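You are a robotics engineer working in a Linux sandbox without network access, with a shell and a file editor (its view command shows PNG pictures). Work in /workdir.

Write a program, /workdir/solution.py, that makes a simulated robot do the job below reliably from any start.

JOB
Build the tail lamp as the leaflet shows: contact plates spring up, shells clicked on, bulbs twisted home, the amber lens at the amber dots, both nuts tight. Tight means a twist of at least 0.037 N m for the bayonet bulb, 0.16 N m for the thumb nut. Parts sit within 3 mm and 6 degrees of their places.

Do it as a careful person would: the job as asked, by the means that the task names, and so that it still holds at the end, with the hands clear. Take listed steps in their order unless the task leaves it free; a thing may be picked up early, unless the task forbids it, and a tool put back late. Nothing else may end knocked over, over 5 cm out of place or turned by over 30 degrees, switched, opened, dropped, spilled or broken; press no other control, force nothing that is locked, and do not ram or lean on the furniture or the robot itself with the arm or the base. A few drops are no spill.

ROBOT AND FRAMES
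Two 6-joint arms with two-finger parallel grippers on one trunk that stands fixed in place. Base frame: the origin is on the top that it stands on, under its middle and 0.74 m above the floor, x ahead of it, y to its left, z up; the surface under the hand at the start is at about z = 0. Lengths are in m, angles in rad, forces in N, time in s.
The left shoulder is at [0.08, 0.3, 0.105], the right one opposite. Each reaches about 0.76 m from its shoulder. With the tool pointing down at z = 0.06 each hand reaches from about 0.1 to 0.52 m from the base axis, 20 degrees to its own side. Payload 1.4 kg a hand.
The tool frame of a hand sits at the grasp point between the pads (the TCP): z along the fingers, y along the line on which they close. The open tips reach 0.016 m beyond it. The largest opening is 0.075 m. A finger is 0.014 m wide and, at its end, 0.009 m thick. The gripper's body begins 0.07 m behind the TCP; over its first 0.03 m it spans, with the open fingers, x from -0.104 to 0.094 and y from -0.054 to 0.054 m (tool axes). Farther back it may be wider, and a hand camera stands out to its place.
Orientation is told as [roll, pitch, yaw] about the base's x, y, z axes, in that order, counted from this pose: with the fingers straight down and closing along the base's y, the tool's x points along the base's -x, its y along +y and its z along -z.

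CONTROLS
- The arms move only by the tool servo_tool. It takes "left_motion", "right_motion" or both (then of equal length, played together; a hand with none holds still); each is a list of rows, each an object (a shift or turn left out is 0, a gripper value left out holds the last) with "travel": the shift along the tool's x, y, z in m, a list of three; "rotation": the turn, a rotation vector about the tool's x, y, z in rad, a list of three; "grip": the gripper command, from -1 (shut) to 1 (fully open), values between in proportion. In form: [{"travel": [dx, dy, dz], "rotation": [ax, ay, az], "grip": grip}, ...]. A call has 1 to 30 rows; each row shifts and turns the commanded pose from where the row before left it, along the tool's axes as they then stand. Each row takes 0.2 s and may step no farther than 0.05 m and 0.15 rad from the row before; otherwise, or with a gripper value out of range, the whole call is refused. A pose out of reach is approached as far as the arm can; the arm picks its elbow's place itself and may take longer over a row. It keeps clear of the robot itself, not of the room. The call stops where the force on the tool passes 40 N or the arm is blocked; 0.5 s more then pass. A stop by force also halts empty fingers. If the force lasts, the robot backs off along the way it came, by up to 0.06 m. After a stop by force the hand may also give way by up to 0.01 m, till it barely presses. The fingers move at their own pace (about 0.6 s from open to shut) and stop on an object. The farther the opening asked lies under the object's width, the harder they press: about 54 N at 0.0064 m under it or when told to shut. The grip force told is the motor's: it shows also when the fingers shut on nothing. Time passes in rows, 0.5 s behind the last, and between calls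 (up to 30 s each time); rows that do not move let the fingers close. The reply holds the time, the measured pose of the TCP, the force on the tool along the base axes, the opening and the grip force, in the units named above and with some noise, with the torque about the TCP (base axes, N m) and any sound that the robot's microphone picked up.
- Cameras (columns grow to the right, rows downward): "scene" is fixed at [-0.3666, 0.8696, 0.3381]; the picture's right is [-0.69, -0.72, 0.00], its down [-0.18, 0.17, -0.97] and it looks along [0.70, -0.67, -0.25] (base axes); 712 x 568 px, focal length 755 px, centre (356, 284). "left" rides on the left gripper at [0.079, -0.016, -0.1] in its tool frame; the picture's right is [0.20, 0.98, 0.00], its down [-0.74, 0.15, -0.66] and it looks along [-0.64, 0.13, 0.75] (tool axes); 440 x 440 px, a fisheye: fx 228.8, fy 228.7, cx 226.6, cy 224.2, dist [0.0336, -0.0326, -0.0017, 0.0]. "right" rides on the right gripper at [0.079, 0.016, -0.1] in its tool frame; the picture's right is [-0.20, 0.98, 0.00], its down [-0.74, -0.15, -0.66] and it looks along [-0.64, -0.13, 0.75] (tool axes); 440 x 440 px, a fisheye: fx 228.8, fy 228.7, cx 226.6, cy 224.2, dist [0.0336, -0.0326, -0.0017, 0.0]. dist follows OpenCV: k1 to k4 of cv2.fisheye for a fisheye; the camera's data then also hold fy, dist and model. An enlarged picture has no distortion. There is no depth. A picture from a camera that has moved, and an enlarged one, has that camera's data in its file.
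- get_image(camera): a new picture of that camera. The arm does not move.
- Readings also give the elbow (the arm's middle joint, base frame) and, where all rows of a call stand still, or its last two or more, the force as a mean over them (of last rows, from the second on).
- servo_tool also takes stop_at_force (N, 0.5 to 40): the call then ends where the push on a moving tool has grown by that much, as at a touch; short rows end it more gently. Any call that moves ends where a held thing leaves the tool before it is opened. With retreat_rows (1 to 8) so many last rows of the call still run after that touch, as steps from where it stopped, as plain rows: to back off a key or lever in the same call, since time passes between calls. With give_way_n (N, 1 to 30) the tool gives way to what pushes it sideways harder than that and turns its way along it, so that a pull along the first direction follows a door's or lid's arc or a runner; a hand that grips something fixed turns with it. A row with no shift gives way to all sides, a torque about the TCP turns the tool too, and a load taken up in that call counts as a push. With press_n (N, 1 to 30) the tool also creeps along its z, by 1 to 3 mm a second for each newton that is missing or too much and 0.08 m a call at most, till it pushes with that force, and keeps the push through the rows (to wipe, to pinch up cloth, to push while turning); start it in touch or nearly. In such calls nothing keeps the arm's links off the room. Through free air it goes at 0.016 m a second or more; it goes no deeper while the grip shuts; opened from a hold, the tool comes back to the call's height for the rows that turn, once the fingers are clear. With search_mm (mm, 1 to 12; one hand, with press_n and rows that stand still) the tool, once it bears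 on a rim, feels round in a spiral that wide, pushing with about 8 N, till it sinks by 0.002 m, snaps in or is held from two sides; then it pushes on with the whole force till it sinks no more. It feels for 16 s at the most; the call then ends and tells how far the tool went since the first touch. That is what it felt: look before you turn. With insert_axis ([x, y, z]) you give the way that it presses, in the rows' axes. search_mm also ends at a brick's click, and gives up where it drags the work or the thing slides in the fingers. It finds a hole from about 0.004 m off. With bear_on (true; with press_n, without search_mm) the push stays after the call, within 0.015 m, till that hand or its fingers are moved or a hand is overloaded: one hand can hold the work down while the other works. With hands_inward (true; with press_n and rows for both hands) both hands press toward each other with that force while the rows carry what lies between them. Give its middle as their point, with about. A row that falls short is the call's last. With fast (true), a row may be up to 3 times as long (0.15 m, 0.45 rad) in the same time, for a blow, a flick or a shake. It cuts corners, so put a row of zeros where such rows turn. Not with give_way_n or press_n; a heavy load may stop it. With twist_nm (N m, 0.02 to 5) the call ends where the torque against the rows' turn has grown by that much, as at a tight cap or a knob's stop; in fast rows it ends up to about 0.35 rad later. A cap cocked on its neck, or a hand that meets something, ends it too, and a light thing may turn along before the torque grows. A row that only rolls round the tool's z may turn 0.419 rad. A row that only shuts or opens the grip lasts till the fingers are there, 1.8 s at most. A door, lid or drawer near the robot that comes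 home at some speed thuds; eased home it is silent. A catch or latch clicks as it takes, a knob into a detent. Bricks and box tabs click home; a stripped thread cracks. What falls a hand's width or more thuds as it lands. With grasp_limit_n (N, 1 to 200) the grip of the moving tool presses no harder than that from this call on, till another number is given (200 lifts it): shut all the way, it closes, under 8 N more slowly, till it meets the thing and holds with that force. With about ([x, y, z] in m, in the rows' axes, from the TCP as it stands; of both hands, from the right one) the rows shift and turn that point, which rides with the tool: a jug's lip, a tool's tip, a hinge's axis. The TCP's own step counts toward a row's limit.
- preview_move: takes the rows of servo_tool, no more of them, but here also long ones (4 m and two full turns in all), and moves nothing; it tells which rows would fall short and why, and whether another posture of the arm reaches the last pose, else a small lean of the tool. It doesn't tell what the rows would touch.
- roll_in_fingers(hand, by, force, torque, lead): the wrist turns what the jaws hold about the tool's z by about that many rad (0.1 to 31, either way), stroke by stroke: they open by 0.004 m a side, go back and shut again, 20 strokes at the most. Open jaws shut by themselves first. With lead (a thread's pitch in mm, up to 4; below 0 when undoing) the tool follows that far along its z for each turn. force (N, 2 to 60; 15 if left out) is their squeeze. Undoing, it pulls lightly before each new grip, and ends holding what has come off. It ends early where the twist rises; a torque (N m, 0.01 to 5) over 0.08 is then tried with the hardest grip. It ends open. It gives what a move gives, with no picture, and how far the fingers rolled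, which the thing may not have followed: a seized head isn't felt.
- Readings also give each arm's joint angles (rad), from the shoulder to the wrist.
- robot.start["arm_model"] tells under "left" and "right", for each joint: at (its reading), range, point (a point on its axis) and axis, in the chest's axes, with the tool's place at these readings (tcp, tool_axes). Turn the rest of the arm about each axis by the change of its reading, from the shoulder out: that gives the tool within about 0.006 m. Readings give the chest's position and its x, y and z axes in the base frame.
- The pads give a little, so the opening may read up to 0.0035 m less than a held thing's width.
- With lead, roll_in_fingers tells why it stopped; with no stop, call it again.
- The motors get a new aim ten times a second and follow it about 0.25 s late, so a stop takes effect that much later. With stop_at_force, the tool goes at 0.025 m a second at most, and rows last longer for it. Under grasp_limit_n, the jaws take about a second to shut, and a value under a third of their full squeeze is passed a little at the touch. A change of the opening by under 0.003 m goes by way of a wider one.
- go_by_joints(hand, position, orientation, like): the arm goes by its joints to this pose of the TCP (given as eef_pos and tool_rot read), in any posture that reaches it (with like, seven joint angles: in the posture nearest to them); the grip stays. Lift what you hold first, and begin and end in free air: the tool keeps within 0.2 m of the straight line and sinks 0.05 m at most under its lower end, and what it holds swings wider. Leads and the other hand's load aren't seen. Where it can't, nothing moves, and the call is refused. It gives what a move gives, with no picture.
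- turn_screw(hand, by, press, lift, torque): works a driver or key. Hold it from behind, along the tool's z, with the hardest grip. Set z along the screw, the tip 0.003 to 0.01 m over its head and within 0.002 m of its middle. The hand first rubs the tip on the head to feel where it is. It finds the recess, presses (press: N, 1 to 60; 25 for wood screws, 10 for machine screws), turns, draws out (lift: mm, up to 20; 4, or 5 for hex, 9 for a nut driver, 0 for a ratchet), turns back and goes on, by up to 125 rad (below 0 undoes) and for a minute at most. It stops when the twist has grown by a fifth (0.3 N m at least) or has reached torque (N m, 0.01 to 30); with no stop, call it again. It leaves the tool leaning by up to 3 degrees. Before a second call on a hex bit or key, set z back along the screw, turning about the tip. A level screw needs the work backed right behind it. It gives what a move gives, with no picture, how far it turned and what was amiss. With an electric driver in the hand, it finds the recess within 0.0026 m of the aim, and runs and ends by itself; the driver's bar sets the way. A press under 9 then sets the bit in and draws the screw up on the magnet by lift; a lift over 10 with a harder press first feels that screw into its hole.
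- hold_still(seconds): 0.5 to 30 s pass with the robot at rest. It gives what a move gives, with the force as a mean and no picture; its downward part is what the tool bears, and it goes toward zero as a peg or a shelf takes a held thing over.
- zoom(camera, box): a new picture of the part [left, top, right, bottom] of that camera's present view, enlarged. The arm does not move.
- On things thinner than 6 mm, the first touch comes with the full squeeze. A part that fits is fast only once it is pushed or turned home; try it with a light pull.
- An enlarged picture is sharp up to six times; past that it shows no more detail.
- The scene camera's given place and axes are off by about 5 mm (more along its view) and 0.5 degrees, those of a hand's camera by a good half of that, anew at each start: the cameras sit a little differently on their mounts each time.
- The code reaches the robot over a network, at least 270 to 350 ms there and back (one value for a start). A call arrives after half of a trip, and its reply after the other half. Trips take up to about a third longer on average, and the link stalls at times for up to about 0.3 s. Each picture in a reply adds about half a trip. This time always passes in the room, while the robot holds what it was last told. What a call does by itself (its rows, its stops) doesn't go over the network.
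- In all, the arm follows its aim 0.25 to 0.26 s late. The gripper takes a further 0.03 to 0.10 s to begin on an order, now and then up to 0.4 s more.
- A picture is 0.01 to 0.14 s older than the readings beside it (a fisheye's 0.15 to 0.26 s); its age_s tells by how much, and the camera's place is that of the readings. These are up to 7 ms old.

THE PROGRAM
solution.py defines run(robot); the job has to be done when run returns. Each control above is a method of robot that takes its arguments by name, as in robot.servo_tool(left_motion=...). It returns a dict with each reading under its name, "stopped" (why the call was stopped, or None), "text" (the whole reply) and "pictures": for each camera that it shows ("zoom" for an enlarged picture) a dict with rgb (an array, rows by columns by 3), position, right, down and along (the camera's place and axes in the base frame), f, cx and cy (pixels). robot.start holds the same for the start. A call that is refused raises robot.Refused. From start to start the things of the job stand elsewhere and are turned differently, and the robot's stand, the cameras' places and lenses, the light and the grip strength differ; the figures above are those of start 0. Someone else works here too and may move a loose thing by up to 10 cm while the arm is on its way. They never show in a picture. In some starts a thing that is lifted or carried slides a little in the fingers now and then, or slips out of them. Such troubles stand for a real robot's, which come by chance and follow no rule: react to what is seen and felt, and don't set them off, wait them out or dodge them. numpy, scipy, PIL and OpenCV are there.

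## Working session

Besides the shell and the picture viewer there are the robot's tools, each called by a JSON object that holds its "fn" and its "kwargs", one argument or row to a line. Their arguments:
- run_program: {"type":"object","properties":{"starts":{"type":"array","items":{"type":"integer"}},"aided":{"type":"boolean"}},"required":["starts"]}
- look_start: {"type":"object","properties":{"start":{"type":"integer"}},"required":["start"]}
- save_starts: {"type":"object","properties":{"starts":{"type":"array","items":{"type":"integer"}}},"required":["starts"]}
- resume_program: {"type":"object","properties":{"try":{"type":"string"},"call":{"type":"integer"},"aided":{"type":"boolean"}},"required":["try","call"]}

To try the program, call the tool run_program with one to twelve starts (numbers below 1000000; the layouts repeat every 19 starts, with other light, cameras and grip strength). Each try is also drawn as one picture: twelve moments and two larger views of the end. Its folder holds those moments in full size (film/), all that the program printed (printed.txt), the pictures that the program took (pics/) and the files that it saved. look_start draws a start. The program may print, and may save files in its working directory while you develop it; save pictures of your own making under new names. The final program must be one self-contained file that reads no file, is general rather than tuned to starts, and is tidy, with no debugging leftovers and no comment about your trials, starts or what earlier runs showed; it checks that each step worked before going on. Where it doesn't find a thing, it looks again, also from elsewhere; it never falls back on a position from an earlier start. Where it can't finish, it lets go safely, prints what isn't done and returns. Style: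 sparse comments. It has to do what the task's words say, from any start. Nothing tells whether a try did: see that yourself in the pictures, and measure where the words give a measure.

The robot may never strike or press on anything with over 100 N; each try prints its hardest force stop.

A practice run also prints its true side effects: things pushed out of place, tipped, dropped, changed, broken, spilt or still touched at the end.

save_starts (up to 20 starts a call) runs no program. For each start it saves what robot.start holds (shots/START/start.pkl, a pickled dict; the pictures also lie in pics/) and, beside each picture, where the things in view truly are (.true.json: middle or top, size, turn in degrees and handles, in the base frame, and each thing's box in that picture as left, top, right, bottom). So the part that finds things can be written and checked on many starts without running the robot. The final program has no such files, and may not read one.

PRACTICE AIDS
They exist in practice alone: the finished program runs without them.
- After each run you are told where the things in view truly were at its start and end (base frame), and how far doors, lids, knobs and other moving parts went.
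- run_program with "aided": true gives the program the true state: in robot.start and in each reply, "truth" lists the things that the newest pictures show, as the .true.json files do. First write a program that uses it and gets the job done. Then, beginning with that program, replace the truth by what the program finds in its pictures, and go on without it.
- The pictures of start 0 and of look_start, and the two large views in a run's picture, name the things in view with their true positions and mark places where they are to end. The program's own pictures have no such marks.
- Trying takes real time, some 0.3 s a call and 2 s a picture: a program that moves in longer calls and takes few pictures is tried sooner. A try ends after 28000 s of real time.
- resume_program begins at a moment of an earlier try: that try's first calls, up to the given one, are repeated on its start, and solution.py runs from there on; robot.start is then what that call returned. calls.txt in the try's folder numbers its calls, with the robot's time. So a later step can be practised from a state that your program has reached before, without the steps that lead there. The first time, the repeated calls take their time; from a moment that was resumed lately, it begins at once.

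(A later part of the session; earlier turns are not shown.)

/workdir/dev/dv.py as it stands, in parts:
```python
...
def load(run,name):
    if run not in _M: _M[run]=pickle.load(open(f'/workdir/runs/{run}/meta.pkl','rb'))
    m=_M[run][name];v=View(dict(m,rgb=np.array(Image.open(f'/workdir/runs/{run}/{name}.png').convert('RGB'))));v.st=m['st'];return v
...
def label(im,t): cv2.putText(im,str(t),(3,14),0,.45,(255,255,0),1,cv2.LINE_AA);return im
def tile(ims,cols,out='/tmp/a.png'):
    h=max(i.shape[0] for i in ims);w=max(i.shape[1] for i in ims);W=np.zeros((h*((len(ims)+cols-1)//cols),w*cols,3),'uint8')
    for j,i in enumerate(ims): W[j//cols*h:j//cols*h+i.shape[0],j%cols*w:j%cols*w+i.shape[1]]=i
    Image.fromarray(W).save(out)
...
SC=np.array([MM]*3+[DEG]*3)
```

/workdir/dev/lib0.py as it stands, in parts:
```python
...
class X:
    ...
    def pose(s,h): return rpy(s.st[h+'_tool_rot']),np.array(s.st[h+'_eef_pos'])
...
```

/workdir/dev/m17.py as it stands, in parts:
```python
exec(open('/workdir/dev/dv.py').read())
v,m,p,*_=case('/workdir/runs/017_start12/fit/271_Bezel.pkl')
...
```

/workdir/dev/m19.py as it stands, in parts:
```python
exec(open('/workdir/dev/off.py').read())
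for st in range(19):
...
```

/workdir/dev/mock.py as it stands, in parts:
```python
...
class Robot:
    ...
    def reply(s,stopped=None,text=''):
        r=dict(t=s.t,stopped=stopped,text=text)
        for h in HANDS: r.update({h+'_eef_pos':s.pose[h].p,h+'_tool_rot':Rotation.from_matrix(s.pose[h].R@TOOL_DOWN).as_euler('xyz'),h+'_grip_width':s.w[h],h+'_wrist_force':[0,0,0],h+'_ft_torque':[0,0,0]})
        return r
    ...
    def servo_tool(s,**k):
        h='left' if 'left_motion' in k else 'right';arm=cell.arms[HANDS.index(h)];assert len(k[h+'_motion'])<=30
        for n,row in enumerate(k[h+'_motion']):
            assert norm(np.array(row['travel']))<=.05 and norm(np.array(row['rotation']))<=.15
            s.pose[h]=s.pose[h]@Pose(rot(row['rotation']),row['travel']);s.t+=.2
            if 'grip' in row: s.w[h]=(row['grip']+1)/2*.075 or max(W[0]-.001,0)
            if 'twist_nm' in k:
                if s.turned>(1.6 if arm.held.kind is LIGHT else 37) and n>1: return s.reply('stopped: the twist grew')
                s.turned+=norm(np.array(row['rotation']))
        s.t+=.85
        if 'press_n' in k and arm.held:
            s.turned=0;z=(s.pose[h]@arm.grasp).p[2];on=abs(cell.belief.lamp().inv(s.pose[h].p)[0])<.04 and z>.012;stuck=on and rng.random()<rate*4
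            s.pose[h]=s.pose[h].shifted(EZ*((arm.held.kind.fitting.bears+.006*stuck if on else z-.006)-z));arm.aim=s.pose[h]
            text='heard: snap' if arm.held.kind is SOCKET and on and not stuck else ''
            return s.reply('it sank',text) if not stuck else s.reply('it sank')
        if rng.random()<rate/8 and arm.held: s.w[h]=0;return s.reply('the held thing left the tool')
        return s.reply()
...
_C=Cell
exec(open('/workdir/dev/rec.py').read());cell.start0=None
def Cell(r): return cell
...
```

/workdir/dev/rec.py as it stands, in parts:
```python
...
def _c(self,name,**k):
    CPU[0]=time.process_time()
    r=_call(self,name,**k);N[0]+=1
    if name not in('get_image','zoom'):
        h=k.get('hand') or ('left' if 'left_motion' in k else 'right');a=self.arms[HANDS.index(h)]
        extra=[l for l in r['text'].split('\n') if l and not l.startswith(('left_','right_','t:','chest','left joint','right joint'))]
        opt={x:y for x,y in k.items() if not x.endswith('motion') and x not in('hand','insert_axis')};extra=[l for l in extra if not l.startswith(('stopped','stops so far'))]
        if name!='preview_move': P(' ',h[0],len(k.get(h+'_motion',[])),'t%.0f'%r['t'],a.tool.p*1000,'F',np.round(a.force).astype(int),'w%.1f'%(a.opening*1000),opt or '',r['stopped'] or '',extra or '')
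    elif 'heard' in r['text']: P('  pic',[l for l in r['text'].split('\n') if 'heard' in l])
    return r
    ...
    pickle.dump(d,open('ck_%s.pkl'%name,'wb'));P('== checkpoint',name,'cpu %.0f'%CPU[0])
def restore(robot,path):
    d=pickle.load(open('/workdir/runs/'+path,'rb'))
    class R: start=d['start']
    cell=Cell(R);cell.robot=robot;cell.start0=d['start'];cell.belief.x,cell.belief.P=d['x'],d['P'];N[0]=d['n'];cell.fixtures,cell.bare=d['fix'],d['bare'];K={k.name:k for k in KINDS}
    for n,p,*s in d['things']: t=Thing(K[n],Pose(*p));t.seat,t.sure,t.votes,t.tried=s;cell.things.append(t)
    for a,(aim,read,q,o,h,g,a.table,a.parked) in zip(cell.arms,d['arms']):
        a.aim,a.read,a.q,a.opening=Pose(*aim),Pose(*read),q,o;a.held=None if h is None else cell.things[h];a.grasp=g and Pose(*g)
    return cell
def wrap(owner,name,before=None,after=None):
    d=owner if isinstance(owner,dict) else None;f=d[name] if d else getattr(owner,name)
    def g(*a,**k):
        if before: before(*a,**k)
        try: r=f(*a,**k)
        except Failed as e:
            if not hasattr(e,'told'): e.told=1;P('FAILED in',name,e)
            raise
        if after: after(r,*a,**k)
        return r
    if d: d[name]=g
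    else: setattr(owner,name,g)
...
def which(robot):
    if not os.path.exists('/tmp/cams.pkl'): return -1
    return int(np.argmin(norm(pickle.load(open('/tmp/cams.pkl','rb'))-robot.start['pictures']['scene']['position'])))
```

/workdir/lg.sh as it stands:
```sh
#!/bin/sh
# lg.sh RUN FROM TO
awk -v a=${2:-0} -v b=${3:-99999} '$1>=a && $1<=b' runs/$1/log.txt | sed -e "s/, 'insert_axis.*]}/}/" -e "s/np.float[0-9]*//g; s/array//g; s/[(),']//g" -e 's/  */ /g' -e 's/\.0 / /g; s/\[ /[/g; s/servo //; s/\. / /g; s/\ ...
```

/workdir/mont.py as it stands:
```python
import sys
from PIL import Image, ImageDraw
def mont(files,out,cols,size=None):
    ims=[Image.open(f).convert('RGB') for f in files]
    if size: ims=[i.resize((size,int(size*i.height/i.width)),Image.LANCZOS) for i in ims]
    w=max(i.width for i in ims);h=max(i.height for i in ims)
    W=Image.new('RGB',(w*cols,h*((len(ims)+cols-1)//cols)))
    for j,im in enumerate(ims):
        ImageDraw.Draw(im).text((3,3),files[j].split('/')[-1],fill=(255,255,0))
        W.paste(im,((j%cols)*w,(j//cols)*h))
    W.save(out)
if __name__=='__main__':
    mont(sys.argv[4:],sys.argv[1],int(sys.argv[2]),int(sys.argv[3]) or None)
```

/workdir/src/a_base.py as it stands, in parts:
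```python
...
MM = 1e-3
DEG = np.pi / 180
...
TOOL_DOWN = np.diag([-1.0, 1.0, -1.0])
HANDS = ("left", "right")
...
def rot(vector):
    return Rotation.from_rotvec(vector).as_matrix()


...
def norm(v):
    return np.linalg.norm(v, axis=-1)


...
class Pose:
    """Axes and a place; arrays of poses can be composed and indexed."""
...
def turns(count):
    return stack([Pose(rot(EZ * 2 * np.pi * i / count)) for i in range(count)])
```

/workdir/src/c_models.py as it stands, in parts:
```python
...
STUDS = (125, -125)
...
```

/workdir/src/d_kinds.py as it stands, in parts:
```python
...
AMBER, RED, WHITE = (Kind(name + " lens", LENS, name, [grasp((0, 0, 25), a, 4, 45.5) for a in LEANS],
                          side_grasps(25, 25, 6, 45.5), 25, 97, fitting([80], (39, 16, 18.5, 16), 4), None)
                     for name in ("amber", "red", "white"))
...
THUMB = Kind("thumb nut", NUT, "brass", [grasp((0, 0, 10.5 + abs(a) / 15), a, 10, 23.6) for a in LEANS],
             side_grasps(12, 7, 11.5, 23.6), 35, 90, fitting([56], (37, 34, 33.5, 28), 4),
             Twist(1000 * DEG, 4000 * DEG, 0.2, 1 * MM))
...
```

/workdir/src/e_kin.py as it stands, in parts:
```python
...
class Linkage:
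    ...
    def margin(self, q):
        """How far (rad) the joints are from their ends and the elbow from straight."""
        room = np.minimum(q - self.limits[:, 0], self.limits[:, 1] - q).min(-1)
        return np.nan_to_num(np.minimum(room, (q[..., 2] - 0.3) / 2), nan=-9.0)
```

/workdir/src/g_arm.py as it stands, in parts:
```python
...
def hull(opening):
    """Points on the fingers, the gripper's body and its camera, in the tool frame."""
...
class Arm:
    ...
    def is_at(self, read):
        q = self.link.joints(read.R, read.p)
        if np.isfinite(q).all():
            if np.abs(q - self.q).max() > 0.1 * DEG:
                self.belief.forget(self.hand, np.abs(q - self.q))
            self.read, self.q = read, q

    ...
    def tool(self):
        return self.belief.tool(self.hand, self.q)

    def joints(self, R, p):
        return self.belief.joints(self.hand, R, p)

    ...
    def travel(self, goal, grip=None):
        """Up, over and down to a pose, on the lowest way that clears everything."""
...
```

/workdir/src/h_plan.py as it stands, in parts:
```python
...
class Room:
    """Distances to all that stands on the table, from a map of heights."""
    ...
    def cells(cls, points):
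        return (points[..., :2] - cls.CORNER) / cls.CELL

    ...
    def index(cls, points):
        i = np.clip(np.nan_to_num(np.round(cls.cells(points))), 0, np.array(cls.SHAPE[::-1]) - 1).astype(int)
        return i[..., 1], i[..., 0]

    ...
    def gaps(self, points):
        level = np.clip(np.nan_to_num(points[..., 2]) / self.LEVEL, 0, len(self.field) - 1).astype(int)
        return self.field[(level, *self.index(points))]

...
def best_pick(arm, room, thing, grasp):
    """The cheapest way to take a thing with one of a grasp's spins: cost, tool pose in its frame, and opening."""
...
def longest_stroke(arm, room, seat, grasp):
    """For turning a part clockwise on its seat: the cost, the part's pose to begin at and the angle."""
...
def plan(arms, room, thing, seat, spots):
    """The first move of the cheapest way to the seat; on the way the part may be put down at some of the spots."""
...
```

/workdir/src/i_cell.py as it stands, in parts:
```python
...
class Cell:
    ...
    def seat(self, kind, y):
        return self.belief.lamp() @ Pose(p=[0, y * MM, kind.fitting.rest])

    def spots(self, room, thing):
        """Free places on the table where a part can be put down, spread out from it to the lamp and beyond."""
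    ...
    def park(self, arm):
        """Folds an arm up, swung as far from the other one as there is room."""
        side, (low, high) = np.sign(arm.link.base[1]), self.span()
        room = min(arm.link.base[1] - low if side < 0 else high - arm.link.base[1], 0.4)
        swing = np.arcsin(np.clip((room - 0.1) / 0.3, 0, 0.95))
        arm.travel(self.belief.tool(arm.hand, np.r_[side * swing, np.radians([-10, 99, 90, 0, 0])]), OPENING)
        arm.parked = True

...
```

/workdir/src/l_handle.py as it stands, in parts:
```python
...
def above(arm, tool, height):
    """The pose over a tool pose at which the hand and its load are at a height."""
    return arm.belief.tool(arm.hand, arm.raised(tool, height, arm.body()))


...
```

```bash
cd /workdir && cat > dev/off.py <<'EOF'
# offline: cell from a checkpoint with a kinematic robot
exec(open('/workdir/dev/dv.py').read())
import os
os.makedirs('/tmp/off',exist_ok=True);os.chdir('/tmp/off')
_r=open('/workdir/dev/rec.py').read();N=[0];SC=np.array([MM]*3+[DEG]*3)
exec(_r[_r.index('def restore'):_r.index('def wrap')])
class Kin:
    class Refused(Exception): pass
    def __init__(s): s.trail=[];s.t=0
    def servo_tool(s,**k):
        h='left' if 'left_motion' in k else 'right';a=s.cell.arms[HANDS.index(h)];p=s.pose.setdefault(h,a.aim);w=a.opening
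        for row in k[h+'_motion']:
            p=p@Pose(rot(row['rotation']),row['travel']);s.trail.append((h,a.link.joints(p.R,p.p)))
            if 'grip' in row: w=(row['grip']+1)/2*.075
        s.pose[h]=p
        return {'t':0,'stopped':None,'text':'',h+'_eef_pos':p.p,h+'_tool_rot':Rotation.from_matrix(p.R@TOOL_DOWN).as_euler('xyz'),h+'_grip_width':w,h+'_wrist_force':[0]*3,h+'_ft_torque':[0]*3}
def ck(path):
    r=Kin();c=restore(r,path);r.cell=c;r.pose={};return c
def pic(run,name):
    m=json.load(open(f'/workdir/runs/{run}/pics/{name}.json'));return m
def put_at_picture(cell,run,name,hand):
    m=pic(run,name);a=cell.arms[HANDS.index(hand)];cam=Pose(np.array([m['right'],m['down'],m['along']]).T,m['position'])
    a.is_at(cam@cell.belief.mounts[hand].inv);a.aim=a.read;return a
def show_room(cell,out='/tmp/a.png',without=None,pts=None,box=(0,.75,-.8,.8)):
    room=cell.room(without);h=np.zeros(Room.SHAPE)
    for k in range(len(room.field)): h[room.field[k]<=0]=k+1
    im=cv2.applyColorMap(np.uint8(np.sqrt(h/30)*255),cv2.COLORMAP_VIRIDIS)[...,::-1].copy();im[cell.bare&(h==0)]=(200,200,200)
    if pts is not None: im[Room.index(np.array(pts))]=(255,0,0)
    (x0,y0),(x1,y1)=np.int32(Room.cells(np.array([[box[0],box[2]],[box[1],box[3]]])));im=im[y0:y1,x0:x1].transpose(1,0,2)[::-1,::-1]
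    Image.fromarray(cv2.resize(im,None,fx=2,fy=2,interpolation=cv2.INTER_NEAREST)).save(out)
EOF
cat > dev/m36.py <<'EOF'
exec(open('/workdir/dev/off.py').read())
c=ck('026_start7/ck_lens0.pkl');t=[t for t in c.things if t.kind is WHITE][0];t.pose=Pose(p=[.538,.044,0]);t.sure=True
print(pic('026_start7','137_left').keys())
a=put_at_picture(c,'026_start7','137_left','left');print(a.tool.p,np.degrees(a.q));c.park(a)
for h,q in c.robot.trail:
    T=c.belief.tool(h,q);B=T(hull(.075));i=B[:,2].argmin();print(np.int32(np.degrees(q)),np.int32(T.p*1000),np.int32(B[i]*1000),np.int32(hull(.075)[i]*1000))
show_room(c)
EOF
python3 dev/m36.py
```

```text
dict_keys(['position', 'right', 'down', 'along', 'f', 'cx', 'cy', 'fy', 'dist', 'model', 'age_s'])
[0.5  0.04 0.1 ] [-28.56  39.92  43.12  74.07  -1.67 -68.11]
[-28  37  46  75  -1 -66] [485  48 105] [456  76  76] [ 7 46 16]
[-26  31  54  75  -1 -64] [458  73 105] [429 102  77] [ 7 46 16]
[-25  26  62  76  -1 -62] [431  96 102] [401 126  77] [ 7 46 16]
[-24  21  70  76  -1 -60] [403 118  98] [372 150  75] [ 7 46 16]
[-22  16  77  77   0 -57] [375 140  96] [344 173  75] [ 7 46 16]
[-19  13  81  77   0 -51] [360 170  94] [330 204  75] [ 7 46 16]
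[-14  12  83  77   0 -42] [358 205  94] [331 242  75] [ 7 46 16]
[ -9  10  85  78   0 -33] [354 239  93] [328 278  75] [ 7 46 16]
[ -4   9  86  78   0 -24] [346 273  92] [324 314  75] [ 7 46 16]
[  0   8  88  78   0 -15] [336 306  92] [344 260  75] [  7 -46  16]
[ 4  4 91 80  0 -7] [314 329 100] [319 282  83] [  7 -46  16]
[ 7 -1 93 84  0 -4] [282 337 115] [286 290  98] [  7 -46  16]
[ 8 -7 97 88  0  0] [248 340 124] [264 296 107] [ -7 -46  16]
[  9 -10  99  90   0   0] [231 340 128] [245 296 111] [ -7 -46  16]
[  9 -10  99  90   0   0] [231 340 128] [245 296 111] [ -7 -46  16]
[  9 -10  99  90   0   0] [231 340 128] [245 296 111] [ -7 -46  16]
```

View /tmp/a.png

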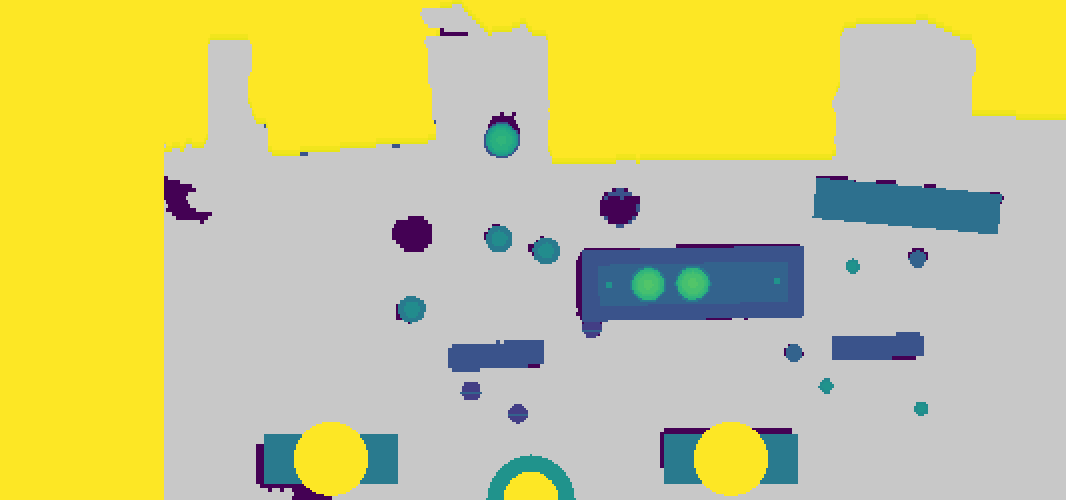

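```bash
cd /workdir && python3 - <<'EOF'
import json,glob
for s in (7,9):
  for f in glob.glob(f'shots/{s}/pics/*.true.json')+glob.glob(f'shots/{s}/*.true.json'):
    d=json.load(open(f));d=d['things'] if isinstance(d,dict) else d
    for t in d:
        if 'carton' in t['name'] or 'leaf' in t['name']: print(s,f.split('/')[-1],{k:v for k,v in t.items() if k!='box'})
EOF
cd runs/026_start7; L=$(ls pics | grep -E 'left.png' | tail -3); python3 /workdir/mont.py /tmp/m.png 3 420 film/09_326s.png film/10_416s.png film/11_473s.png $(for f in $L; do echo pics/$f; done)
```

```text
(no output)
```

View /tmp/m.png

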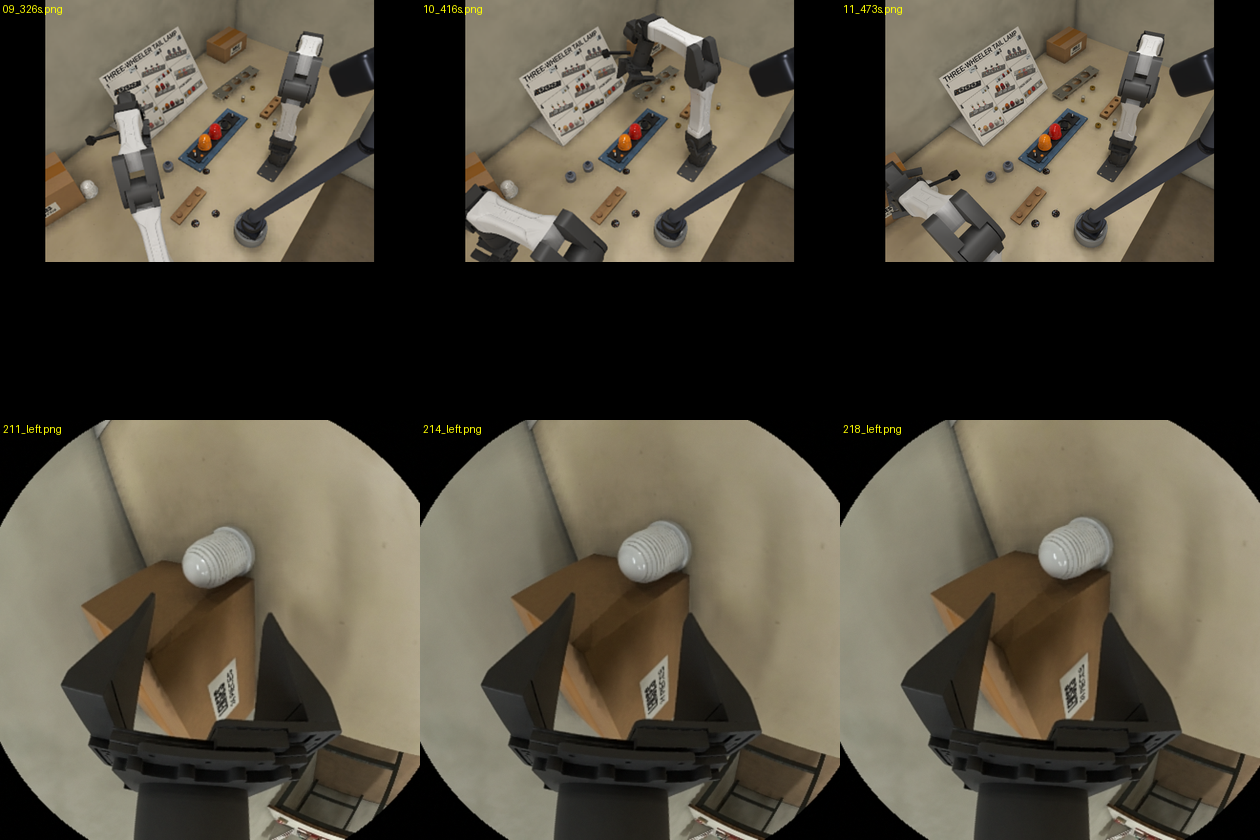

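```bash
cd /workdir/runs/026_start7/film && python3 - <<'EOF'
from PIL import Image
fs=['00_0s','07_222s','08_269s','09_326s','10_416s','11_473s']
W=Image.new('RGB',(1260,330))
for i,f in enumerate(fs):
    im=Image.open(f+'.png').convert('RGB');k=im.size[0]/712;W.paste(im.crop((0,int(240*k),int(210*k),int(570*k))).resize((210,330)),(i*210,0))
W.save('/tmp/m.png')
EOF
```

```text
(no output)
```

View /tmp/m.png

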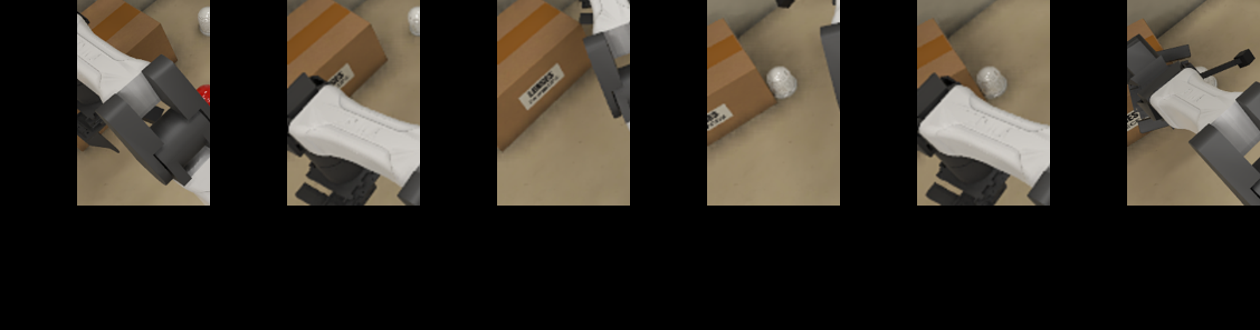

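```bash
cd /workdir && cat > dev/m36.py <<'EOF'
exec(open('/workdir/dev/off.py').read())
c=ck('026_start7/ck_lens0.pkl');t=[t for t in c.things if t.kind is WHITE][0];t.pose=Pose(p=[.538,.044,0]);t.sure=True
room=c.room(t);m=plan(c.arms,room,t,c.seat(WHITE,-66),c.spots(room,t));print(m.cost,m.arm.hand);a=m.arm
c.park(a);c.robot.trail=[]
a.travel(above(a,t.pose@m.hold,t.top+.015),m.opening)
for h,q in c.robot.trail:
    T=c.belief.tool(h,q);B=T(hull(.075));i=B[:,2].argmin();print(np.int32(np.degrees(q)),np.int32(T.p*1000),np.int32(B[i]*1000),np.int32(c.room().gaps(B).min()*1000))
EOF
python3 dev/m36.py; W=200 ./lg.sh 026_start7 104 106; grep -E '^11[2-8] ' runs/026_start7/log.txt | grep -v fit | cut -c1-200
```

```text
4.339300036766849 right
[-68  -7  96  89  -1   1] [ 143 -499  131] [ 186 -480  114] 44
[-60  -3  91  87  -2   3] [ 178 -512  135] [ 219 -490  117] 67
[-54   0  86  86  -4   5] [ 216 -519  138] [ 254 -495  119] 91
[-47   4  82  85  -5   7] [ 253 -520  141] [ 291 -494  121] 110
[-42   7  78  84  -6   8] [ 291 -516  142] [ 326 -487  121] 101
[-36  10  74  83  -8  10] [ 328 -506  142] [ 361 -476  122] 83
[-30  14  71  82  -9  11] [ 363 -492  142] [ 395 -460  121] 78
[-25  17  67  81 -10  12] [ 396 -474  141] [ 427 -440  120] 39
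[-20  20  64  80 -11  14] [ 427 -452  140] [ 456 -417  119] -1
[-15  22  61  79 -12  15] [ 455 -427  139] [ 482 -391  118] -1
[-11  25  57  78 -13  16] [ 481 -399  137] [ 506 -362  116] -1
[ -6  28  54  77 -14  17] [ 503 -368  134] [ 527 -330  114] -1
[ -2  30  51  76 -15  19] [ 522 -336  132] [ 545 -297  112] -1
[  2  33  49  75 -15  20] [ 539 -302  129] [ 560 -262  109] -1
[  6  35  46  75 -16  21] [ 552 -267  126] [ 571 -226  107] -1
[ 10  38  43  74 -17  22] [ 561 -231  123] [ 579 -188  104] -1
[ 14  40  40  73 -18  23] [ 568 -194  120] [ 584 -151  101] -1
[ 18  42  38  72 -19  24] [ 571 -156  116] [ 586 -113   98] -1
[ 22  45  35  72 -20  25] [ 572 -119  112] [585 -74  95] -1
[ 26  47  32  71 -20  26] [569 -82 109] [ 566 -128   92] -1
[ 29  49  30  70 -21  27] [564 -45 105] [563 -91  87] -1
[ 33  51  28  69 -22  28] [555  -8 101] [557 -54  83] -1
[ 37  53  25  69 -23  29] [544  27  97] [548 -18  78] -1
[ 39  54  24  68 -23  29] [538  44  95] [543  -1  76] 2
[ 39  54  24  68 -23  29] [538  44  95] [543  -1  76] 2
[ 39  54  24  68 -23  29] [538  44  95] [543  -1  76] 2
104 >> LEFT red_lens 0 r est [2.3 0.5 81.9] tilt 1 toolx [-0.4 -0.7] true 0 0 16 -73 0
104 == checkpoint lens0 cpu 40
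104 ## examine white lens [533.4 35.2 30.6] 0.78
105 r 22 t250 [128.8 -488.9 128.9] F [-1 4 -3] w74.7 
106 l 22 t256 [496.5 38.9 101.3] F [0 2 2] w75 
112   l 16 t281 [233.7 341.4 125.7] F [4 1 2] w75.0   
113   r 26 t289 [534.6  45.4  97.1] F [-10  -8  -2] w67.0   
114 FAILED in take the white lens is not where it was
114 ## recover
115   r 1 t292 [535.9  47.   98.1] F [-6 -5 -2] w75.1   
116   r 3 t293 [536.3  48.4 100.2] F [-9 -7 -3] w75.1   
116 ## examine white lens [538.1  43.8  30.6] 1.00
117   r 26 t301 [ 128.6 -487.9  125.8] F [ 2 -3  2] w75.1   
118   l 19 t307 [509.6  48.5 107. ] F [-8  5 -2] w75.0   
```

```bash
cd /workdir; cat > dev/m36.py <<'EOF'
exec(open('/workdir/dev/off.py').read())
c=ck('026_start6/ck_bezel0.pkl');print([(t.kind.name,t.seat,np.int32(t.middle*1000)) for t in c.things])
t=min(c.things,key=lambda t:norm(t.middle-[.288,-.012,0]));t.pose=Pose(p=[.288,-.012,0]);t.sure=True;t.kind=THUMB
room=c.room(t)
for y in STUDS:
    for a in c.arms:
        g=THUMB.grasps[0];r=longest_stroke(a,room,c.seat(THUMB,y),g);print(y,a.hand,r[0],np.degrees(r[2]),'pick',best_pick(a,room,t,g)[0])
        tools=c.seat(THUMB,y)@turns(48)[::-1]@g.pose;q=a.joints(tools.R,tools.p);o=np.argsort(np.nan_to_num(q[:,5],nan=9))
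        P_=hull(.0236)@tools.R.transpose(0,2,1)+tools.p[:,None]
        print(' roll',np.int32(np.degrees(np.nan_to_num(q[o,5])))[::2]);print(' marg',np.int32(np.degrees(a.link.margin(q[o])))[::2]);print(' gap ',np.int32(room.gaps(P_).min(1)[o]*1000)[::2])
show_room(c,'/tmp/a.png',box=(0,.65,-.4,.7))
c=ck('026_start0/ck_plate-66.pkl');show_room(c,'/tmp/b.png',box=(0,.65,-.4,.7))
EOF
python3 dev/m36.py; python3 mont.py /tmp/m.png 2 700 /tmp/a.png /tmp/b.png; python3 -c "
from PIL import Image
a=Image.open('/tmp/m.png');a.crop((0,0,1400,420)).save('/tmp/m.png')"
```

```text
[('bezel', 0, array([311, 204,  25], dtype=int32)), ('amber lens', 66, array([310, 269,  46], dtype=int32)), ('red lens', 0, array([310, 203,  46], dtype=int32)), ('white lens', -66, array([311, 138,  46], dtype=int32)), ('white lens', None, array([480, 369,  30], dtype=int32)), ('white lens', None, array([ 555, -317,   30], dtype=int32)), ('socket shell', None, array([337, 541,  16], dtype=int32)), ('socket shell', None, array([342, 434,  16], dtype=int32)), ('socket shell', None, array([309, 625,  16], dtype=int32)), ('socket shell', None, array([297, 336,  16], dtype=int32)), ('thumb nut', None, array([284,  -9,   7], dtype=int32)), ('thumb nut', None, array([ 277, -106,    7], dtype=int32)), ('bulb', None, array([250,  79,  18], dtype=int32)), ('bulb', None, array([146, -30,  18], dtype=int32)), ('bulb', None, array([100,  50,  18], dtype=int32)), ('contact plate', None, array([121, 553,   3], dtype=int32)), ('contact plate', None, array([126, 469,   3], dtype=int32)), ('contact plate', None, array([141, 406,   3], dtype=int32))]
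125 left inf 14.999999999999998 pick 0.026895321171964068
 roll [-173 -155 -137 -121 -105  -89  -75  -61  -47  -34  -21   -8    4   17   29   43   56   70   85  100  116  133  150  168]
 marg [-55 -37 -19  -3  12  28  30  30  30  29  29  29  29  29  29  29  30  30  30  17   1 -15 -32 -50]
 gap  [-1 -1  1 -1 -1 -1 -1 -1 -1 -1 -1 -1 -1 -1  1 -1 -1 -1 -1 -1 -1 -1 -1 -1]
125 right inf -7.499999999999999 pick 0.012288858453696146
 roll [-178 -162 -146 -131 -115 -100  -85  -70  -55  -41  -27  -13    1   15   29   43   58   72   87  102  117  133  149  165]
 marg [-515 -515 -515 -515 -515 -515 -515 -515 -515 -515 -515 -515 -515 -515 -515 -515 -515 -515 -515 -515 -515 -515 -515 -515]
 gap  [-1 -1 -1 -1 -1 -1  1  1 -1 -1 -1 -1 -1 -1 -1 -1 -1 -1  1  1 -1 -1 -1 -1]
-125 left 1.09427124571893 195.0 pick 0.026895321171964068
 roll [-177 -160 -143 -126 -110  -95  -80  -65  -51  -38  -24  -11    1   15   28   41   55   70   84   99  115  131  148  165]
 marg [-59 -42 -25  -8   7  22  27  26  25  25  24  24  24  24  24  25  26  27  27  18   2 -13 -30 -47]
 gap  [ 3 -1 -1  1 -1 -1  3  3  3  3  3  3  3  3  3  3  3  3  3  3  3  3  3  3]
-125 right 4.7270550881950335 59.99999999999999 pick 0.012288858453696146
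 roll [-175 -158 -142 -126 -110  -95  -80  -65  -51  -37  -23   -9    4   17   31   45   59   74   88  104  119  135  151  168]
 marg [-57 -40 -24  -8   7  15  13  10   7   3   0  -1  -2   0   2   5   9  12  14  13  -1 -17 -33 -50]
 gap  [ 3  3  3  3  3  3  3  3 -1 -1 -1 -1  2  3  3  3  3  3  3  3  3  3  3  3]
```

View /tmp/m.png

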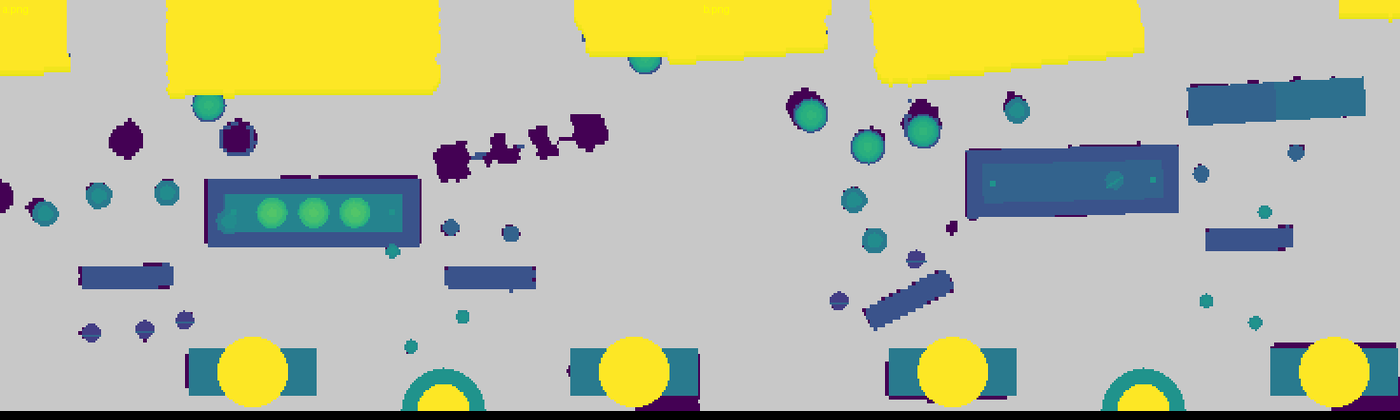

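```bash
cd /workdir && cat dev/m27.py; ls runs/026_start0/pics | grep zoom.png | tail -3; python3 mont.py /tmp/m.png 4 330 runs/026_start0/pics/$(ls runs/026_start0/pics | grep left.png | tail -1) runs/026_start0/pics/$(ls runs/026_start0/pics | grep zoom.png | tail -1) runs/026_start18/fit/05[3-9]_Plate.jpg; ls runs/026_start18/fit/05*jpg
```

```text
exec(open('/workdir/dev/off.py').read())
import time,os
LAMPS={0:(36,10),1:(36,15),2:(36,-30),3:(26,15),4:(31,25),5:(36,10),6:(31,20),7:(31,-25),8:(36,0),9:(36,-10),10:(36,5),11:(36,-30),12:(36,-20),13:(36,-30),14:(36,-20),15:(36,5),16:(36,15),17:(31,20),18:(36,-20)}
def world(st):
    cell=Cell(start(st));tr=truth(st)
    if os.path.exists(f'/tmp/map{st+19}.pkl'): cell.fixtures,cell.bare=pickle.load(open(f'/tmp/map{st+19}.pkl','rb'))[:2]
    else: cell.bare[:]=True
    cell.belief.x[:2]=np.array(LAMPS[st])/100
    for t in tr:
        c=np.array(t['centre'])
        if t['name']=='tail lamp back': cell.belief.x[:2]=c[:2]
        if t['name'] in NAMED:
            k=NAMED[t['name']];yaw=t['yaw']+(90 if k is FRAME else 0);th=Thing(k,Pose(rot(EZ*yaw*DEG),[c[0],c[1],max(t['foot_top_z'][0],0)]));th.tilt=t['tilt'];cell.things.append(th)
    return cell
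if __name__=='__main__':
  for st in map(int,sys.argv[1:]):
    cell=world(st);out=[];t0=time.time()
    for kind,ys in ((CONTACT,SOCKETS),(SOCKET,SOCKETS),(LIGHT,SOCKETS),(AMBER,[66]),(RED,[0]),(WHITE,[-66]),(FRAME,[0]),(THUMB,STUDS)):
        for y in ys:
            seat=cell.seat(kind,y);c=[t for t in cell.things if t.kind is kind and t.seat is None]
            if not c: out.append(kind.name[:2]+'?');cell.things.append(Thing(kind,seat));cell.things[-1].seat=y;continue
            th=min(c,key=lambda t:norm(t.middle-seat.p));s=kind.name[:2]+':'
            for n in range(4):
                room=cell.room(th);m=plan(cell.arms,room,th,seat,cell.spots(room,th))
                s+=m.arm.hand[0]+'%d'%round(angle(m.hold.z,-EZ)/DEG)+('(%.0f)'%m.cost if m.cost>=5 else '')
                th.pose=m.goal
                if m.final or np.isinf(m.cost): break
                s+='>'
            th.pose=seat;th.seat=y;out.append(s)
    print(st,np.int32(cell.belief.x[:2]/MM),'%.0fs'%(time.time()-t0),' '.join(out),flush=True)
125_zoom.png
129_zoom.png
133_zoom.png
runs/026_start18/fit/052_Plate.jpg
runs/026_start18/fit/054_Plate.jpg
runs/026_start18/fit/058_Plate.jpg
```

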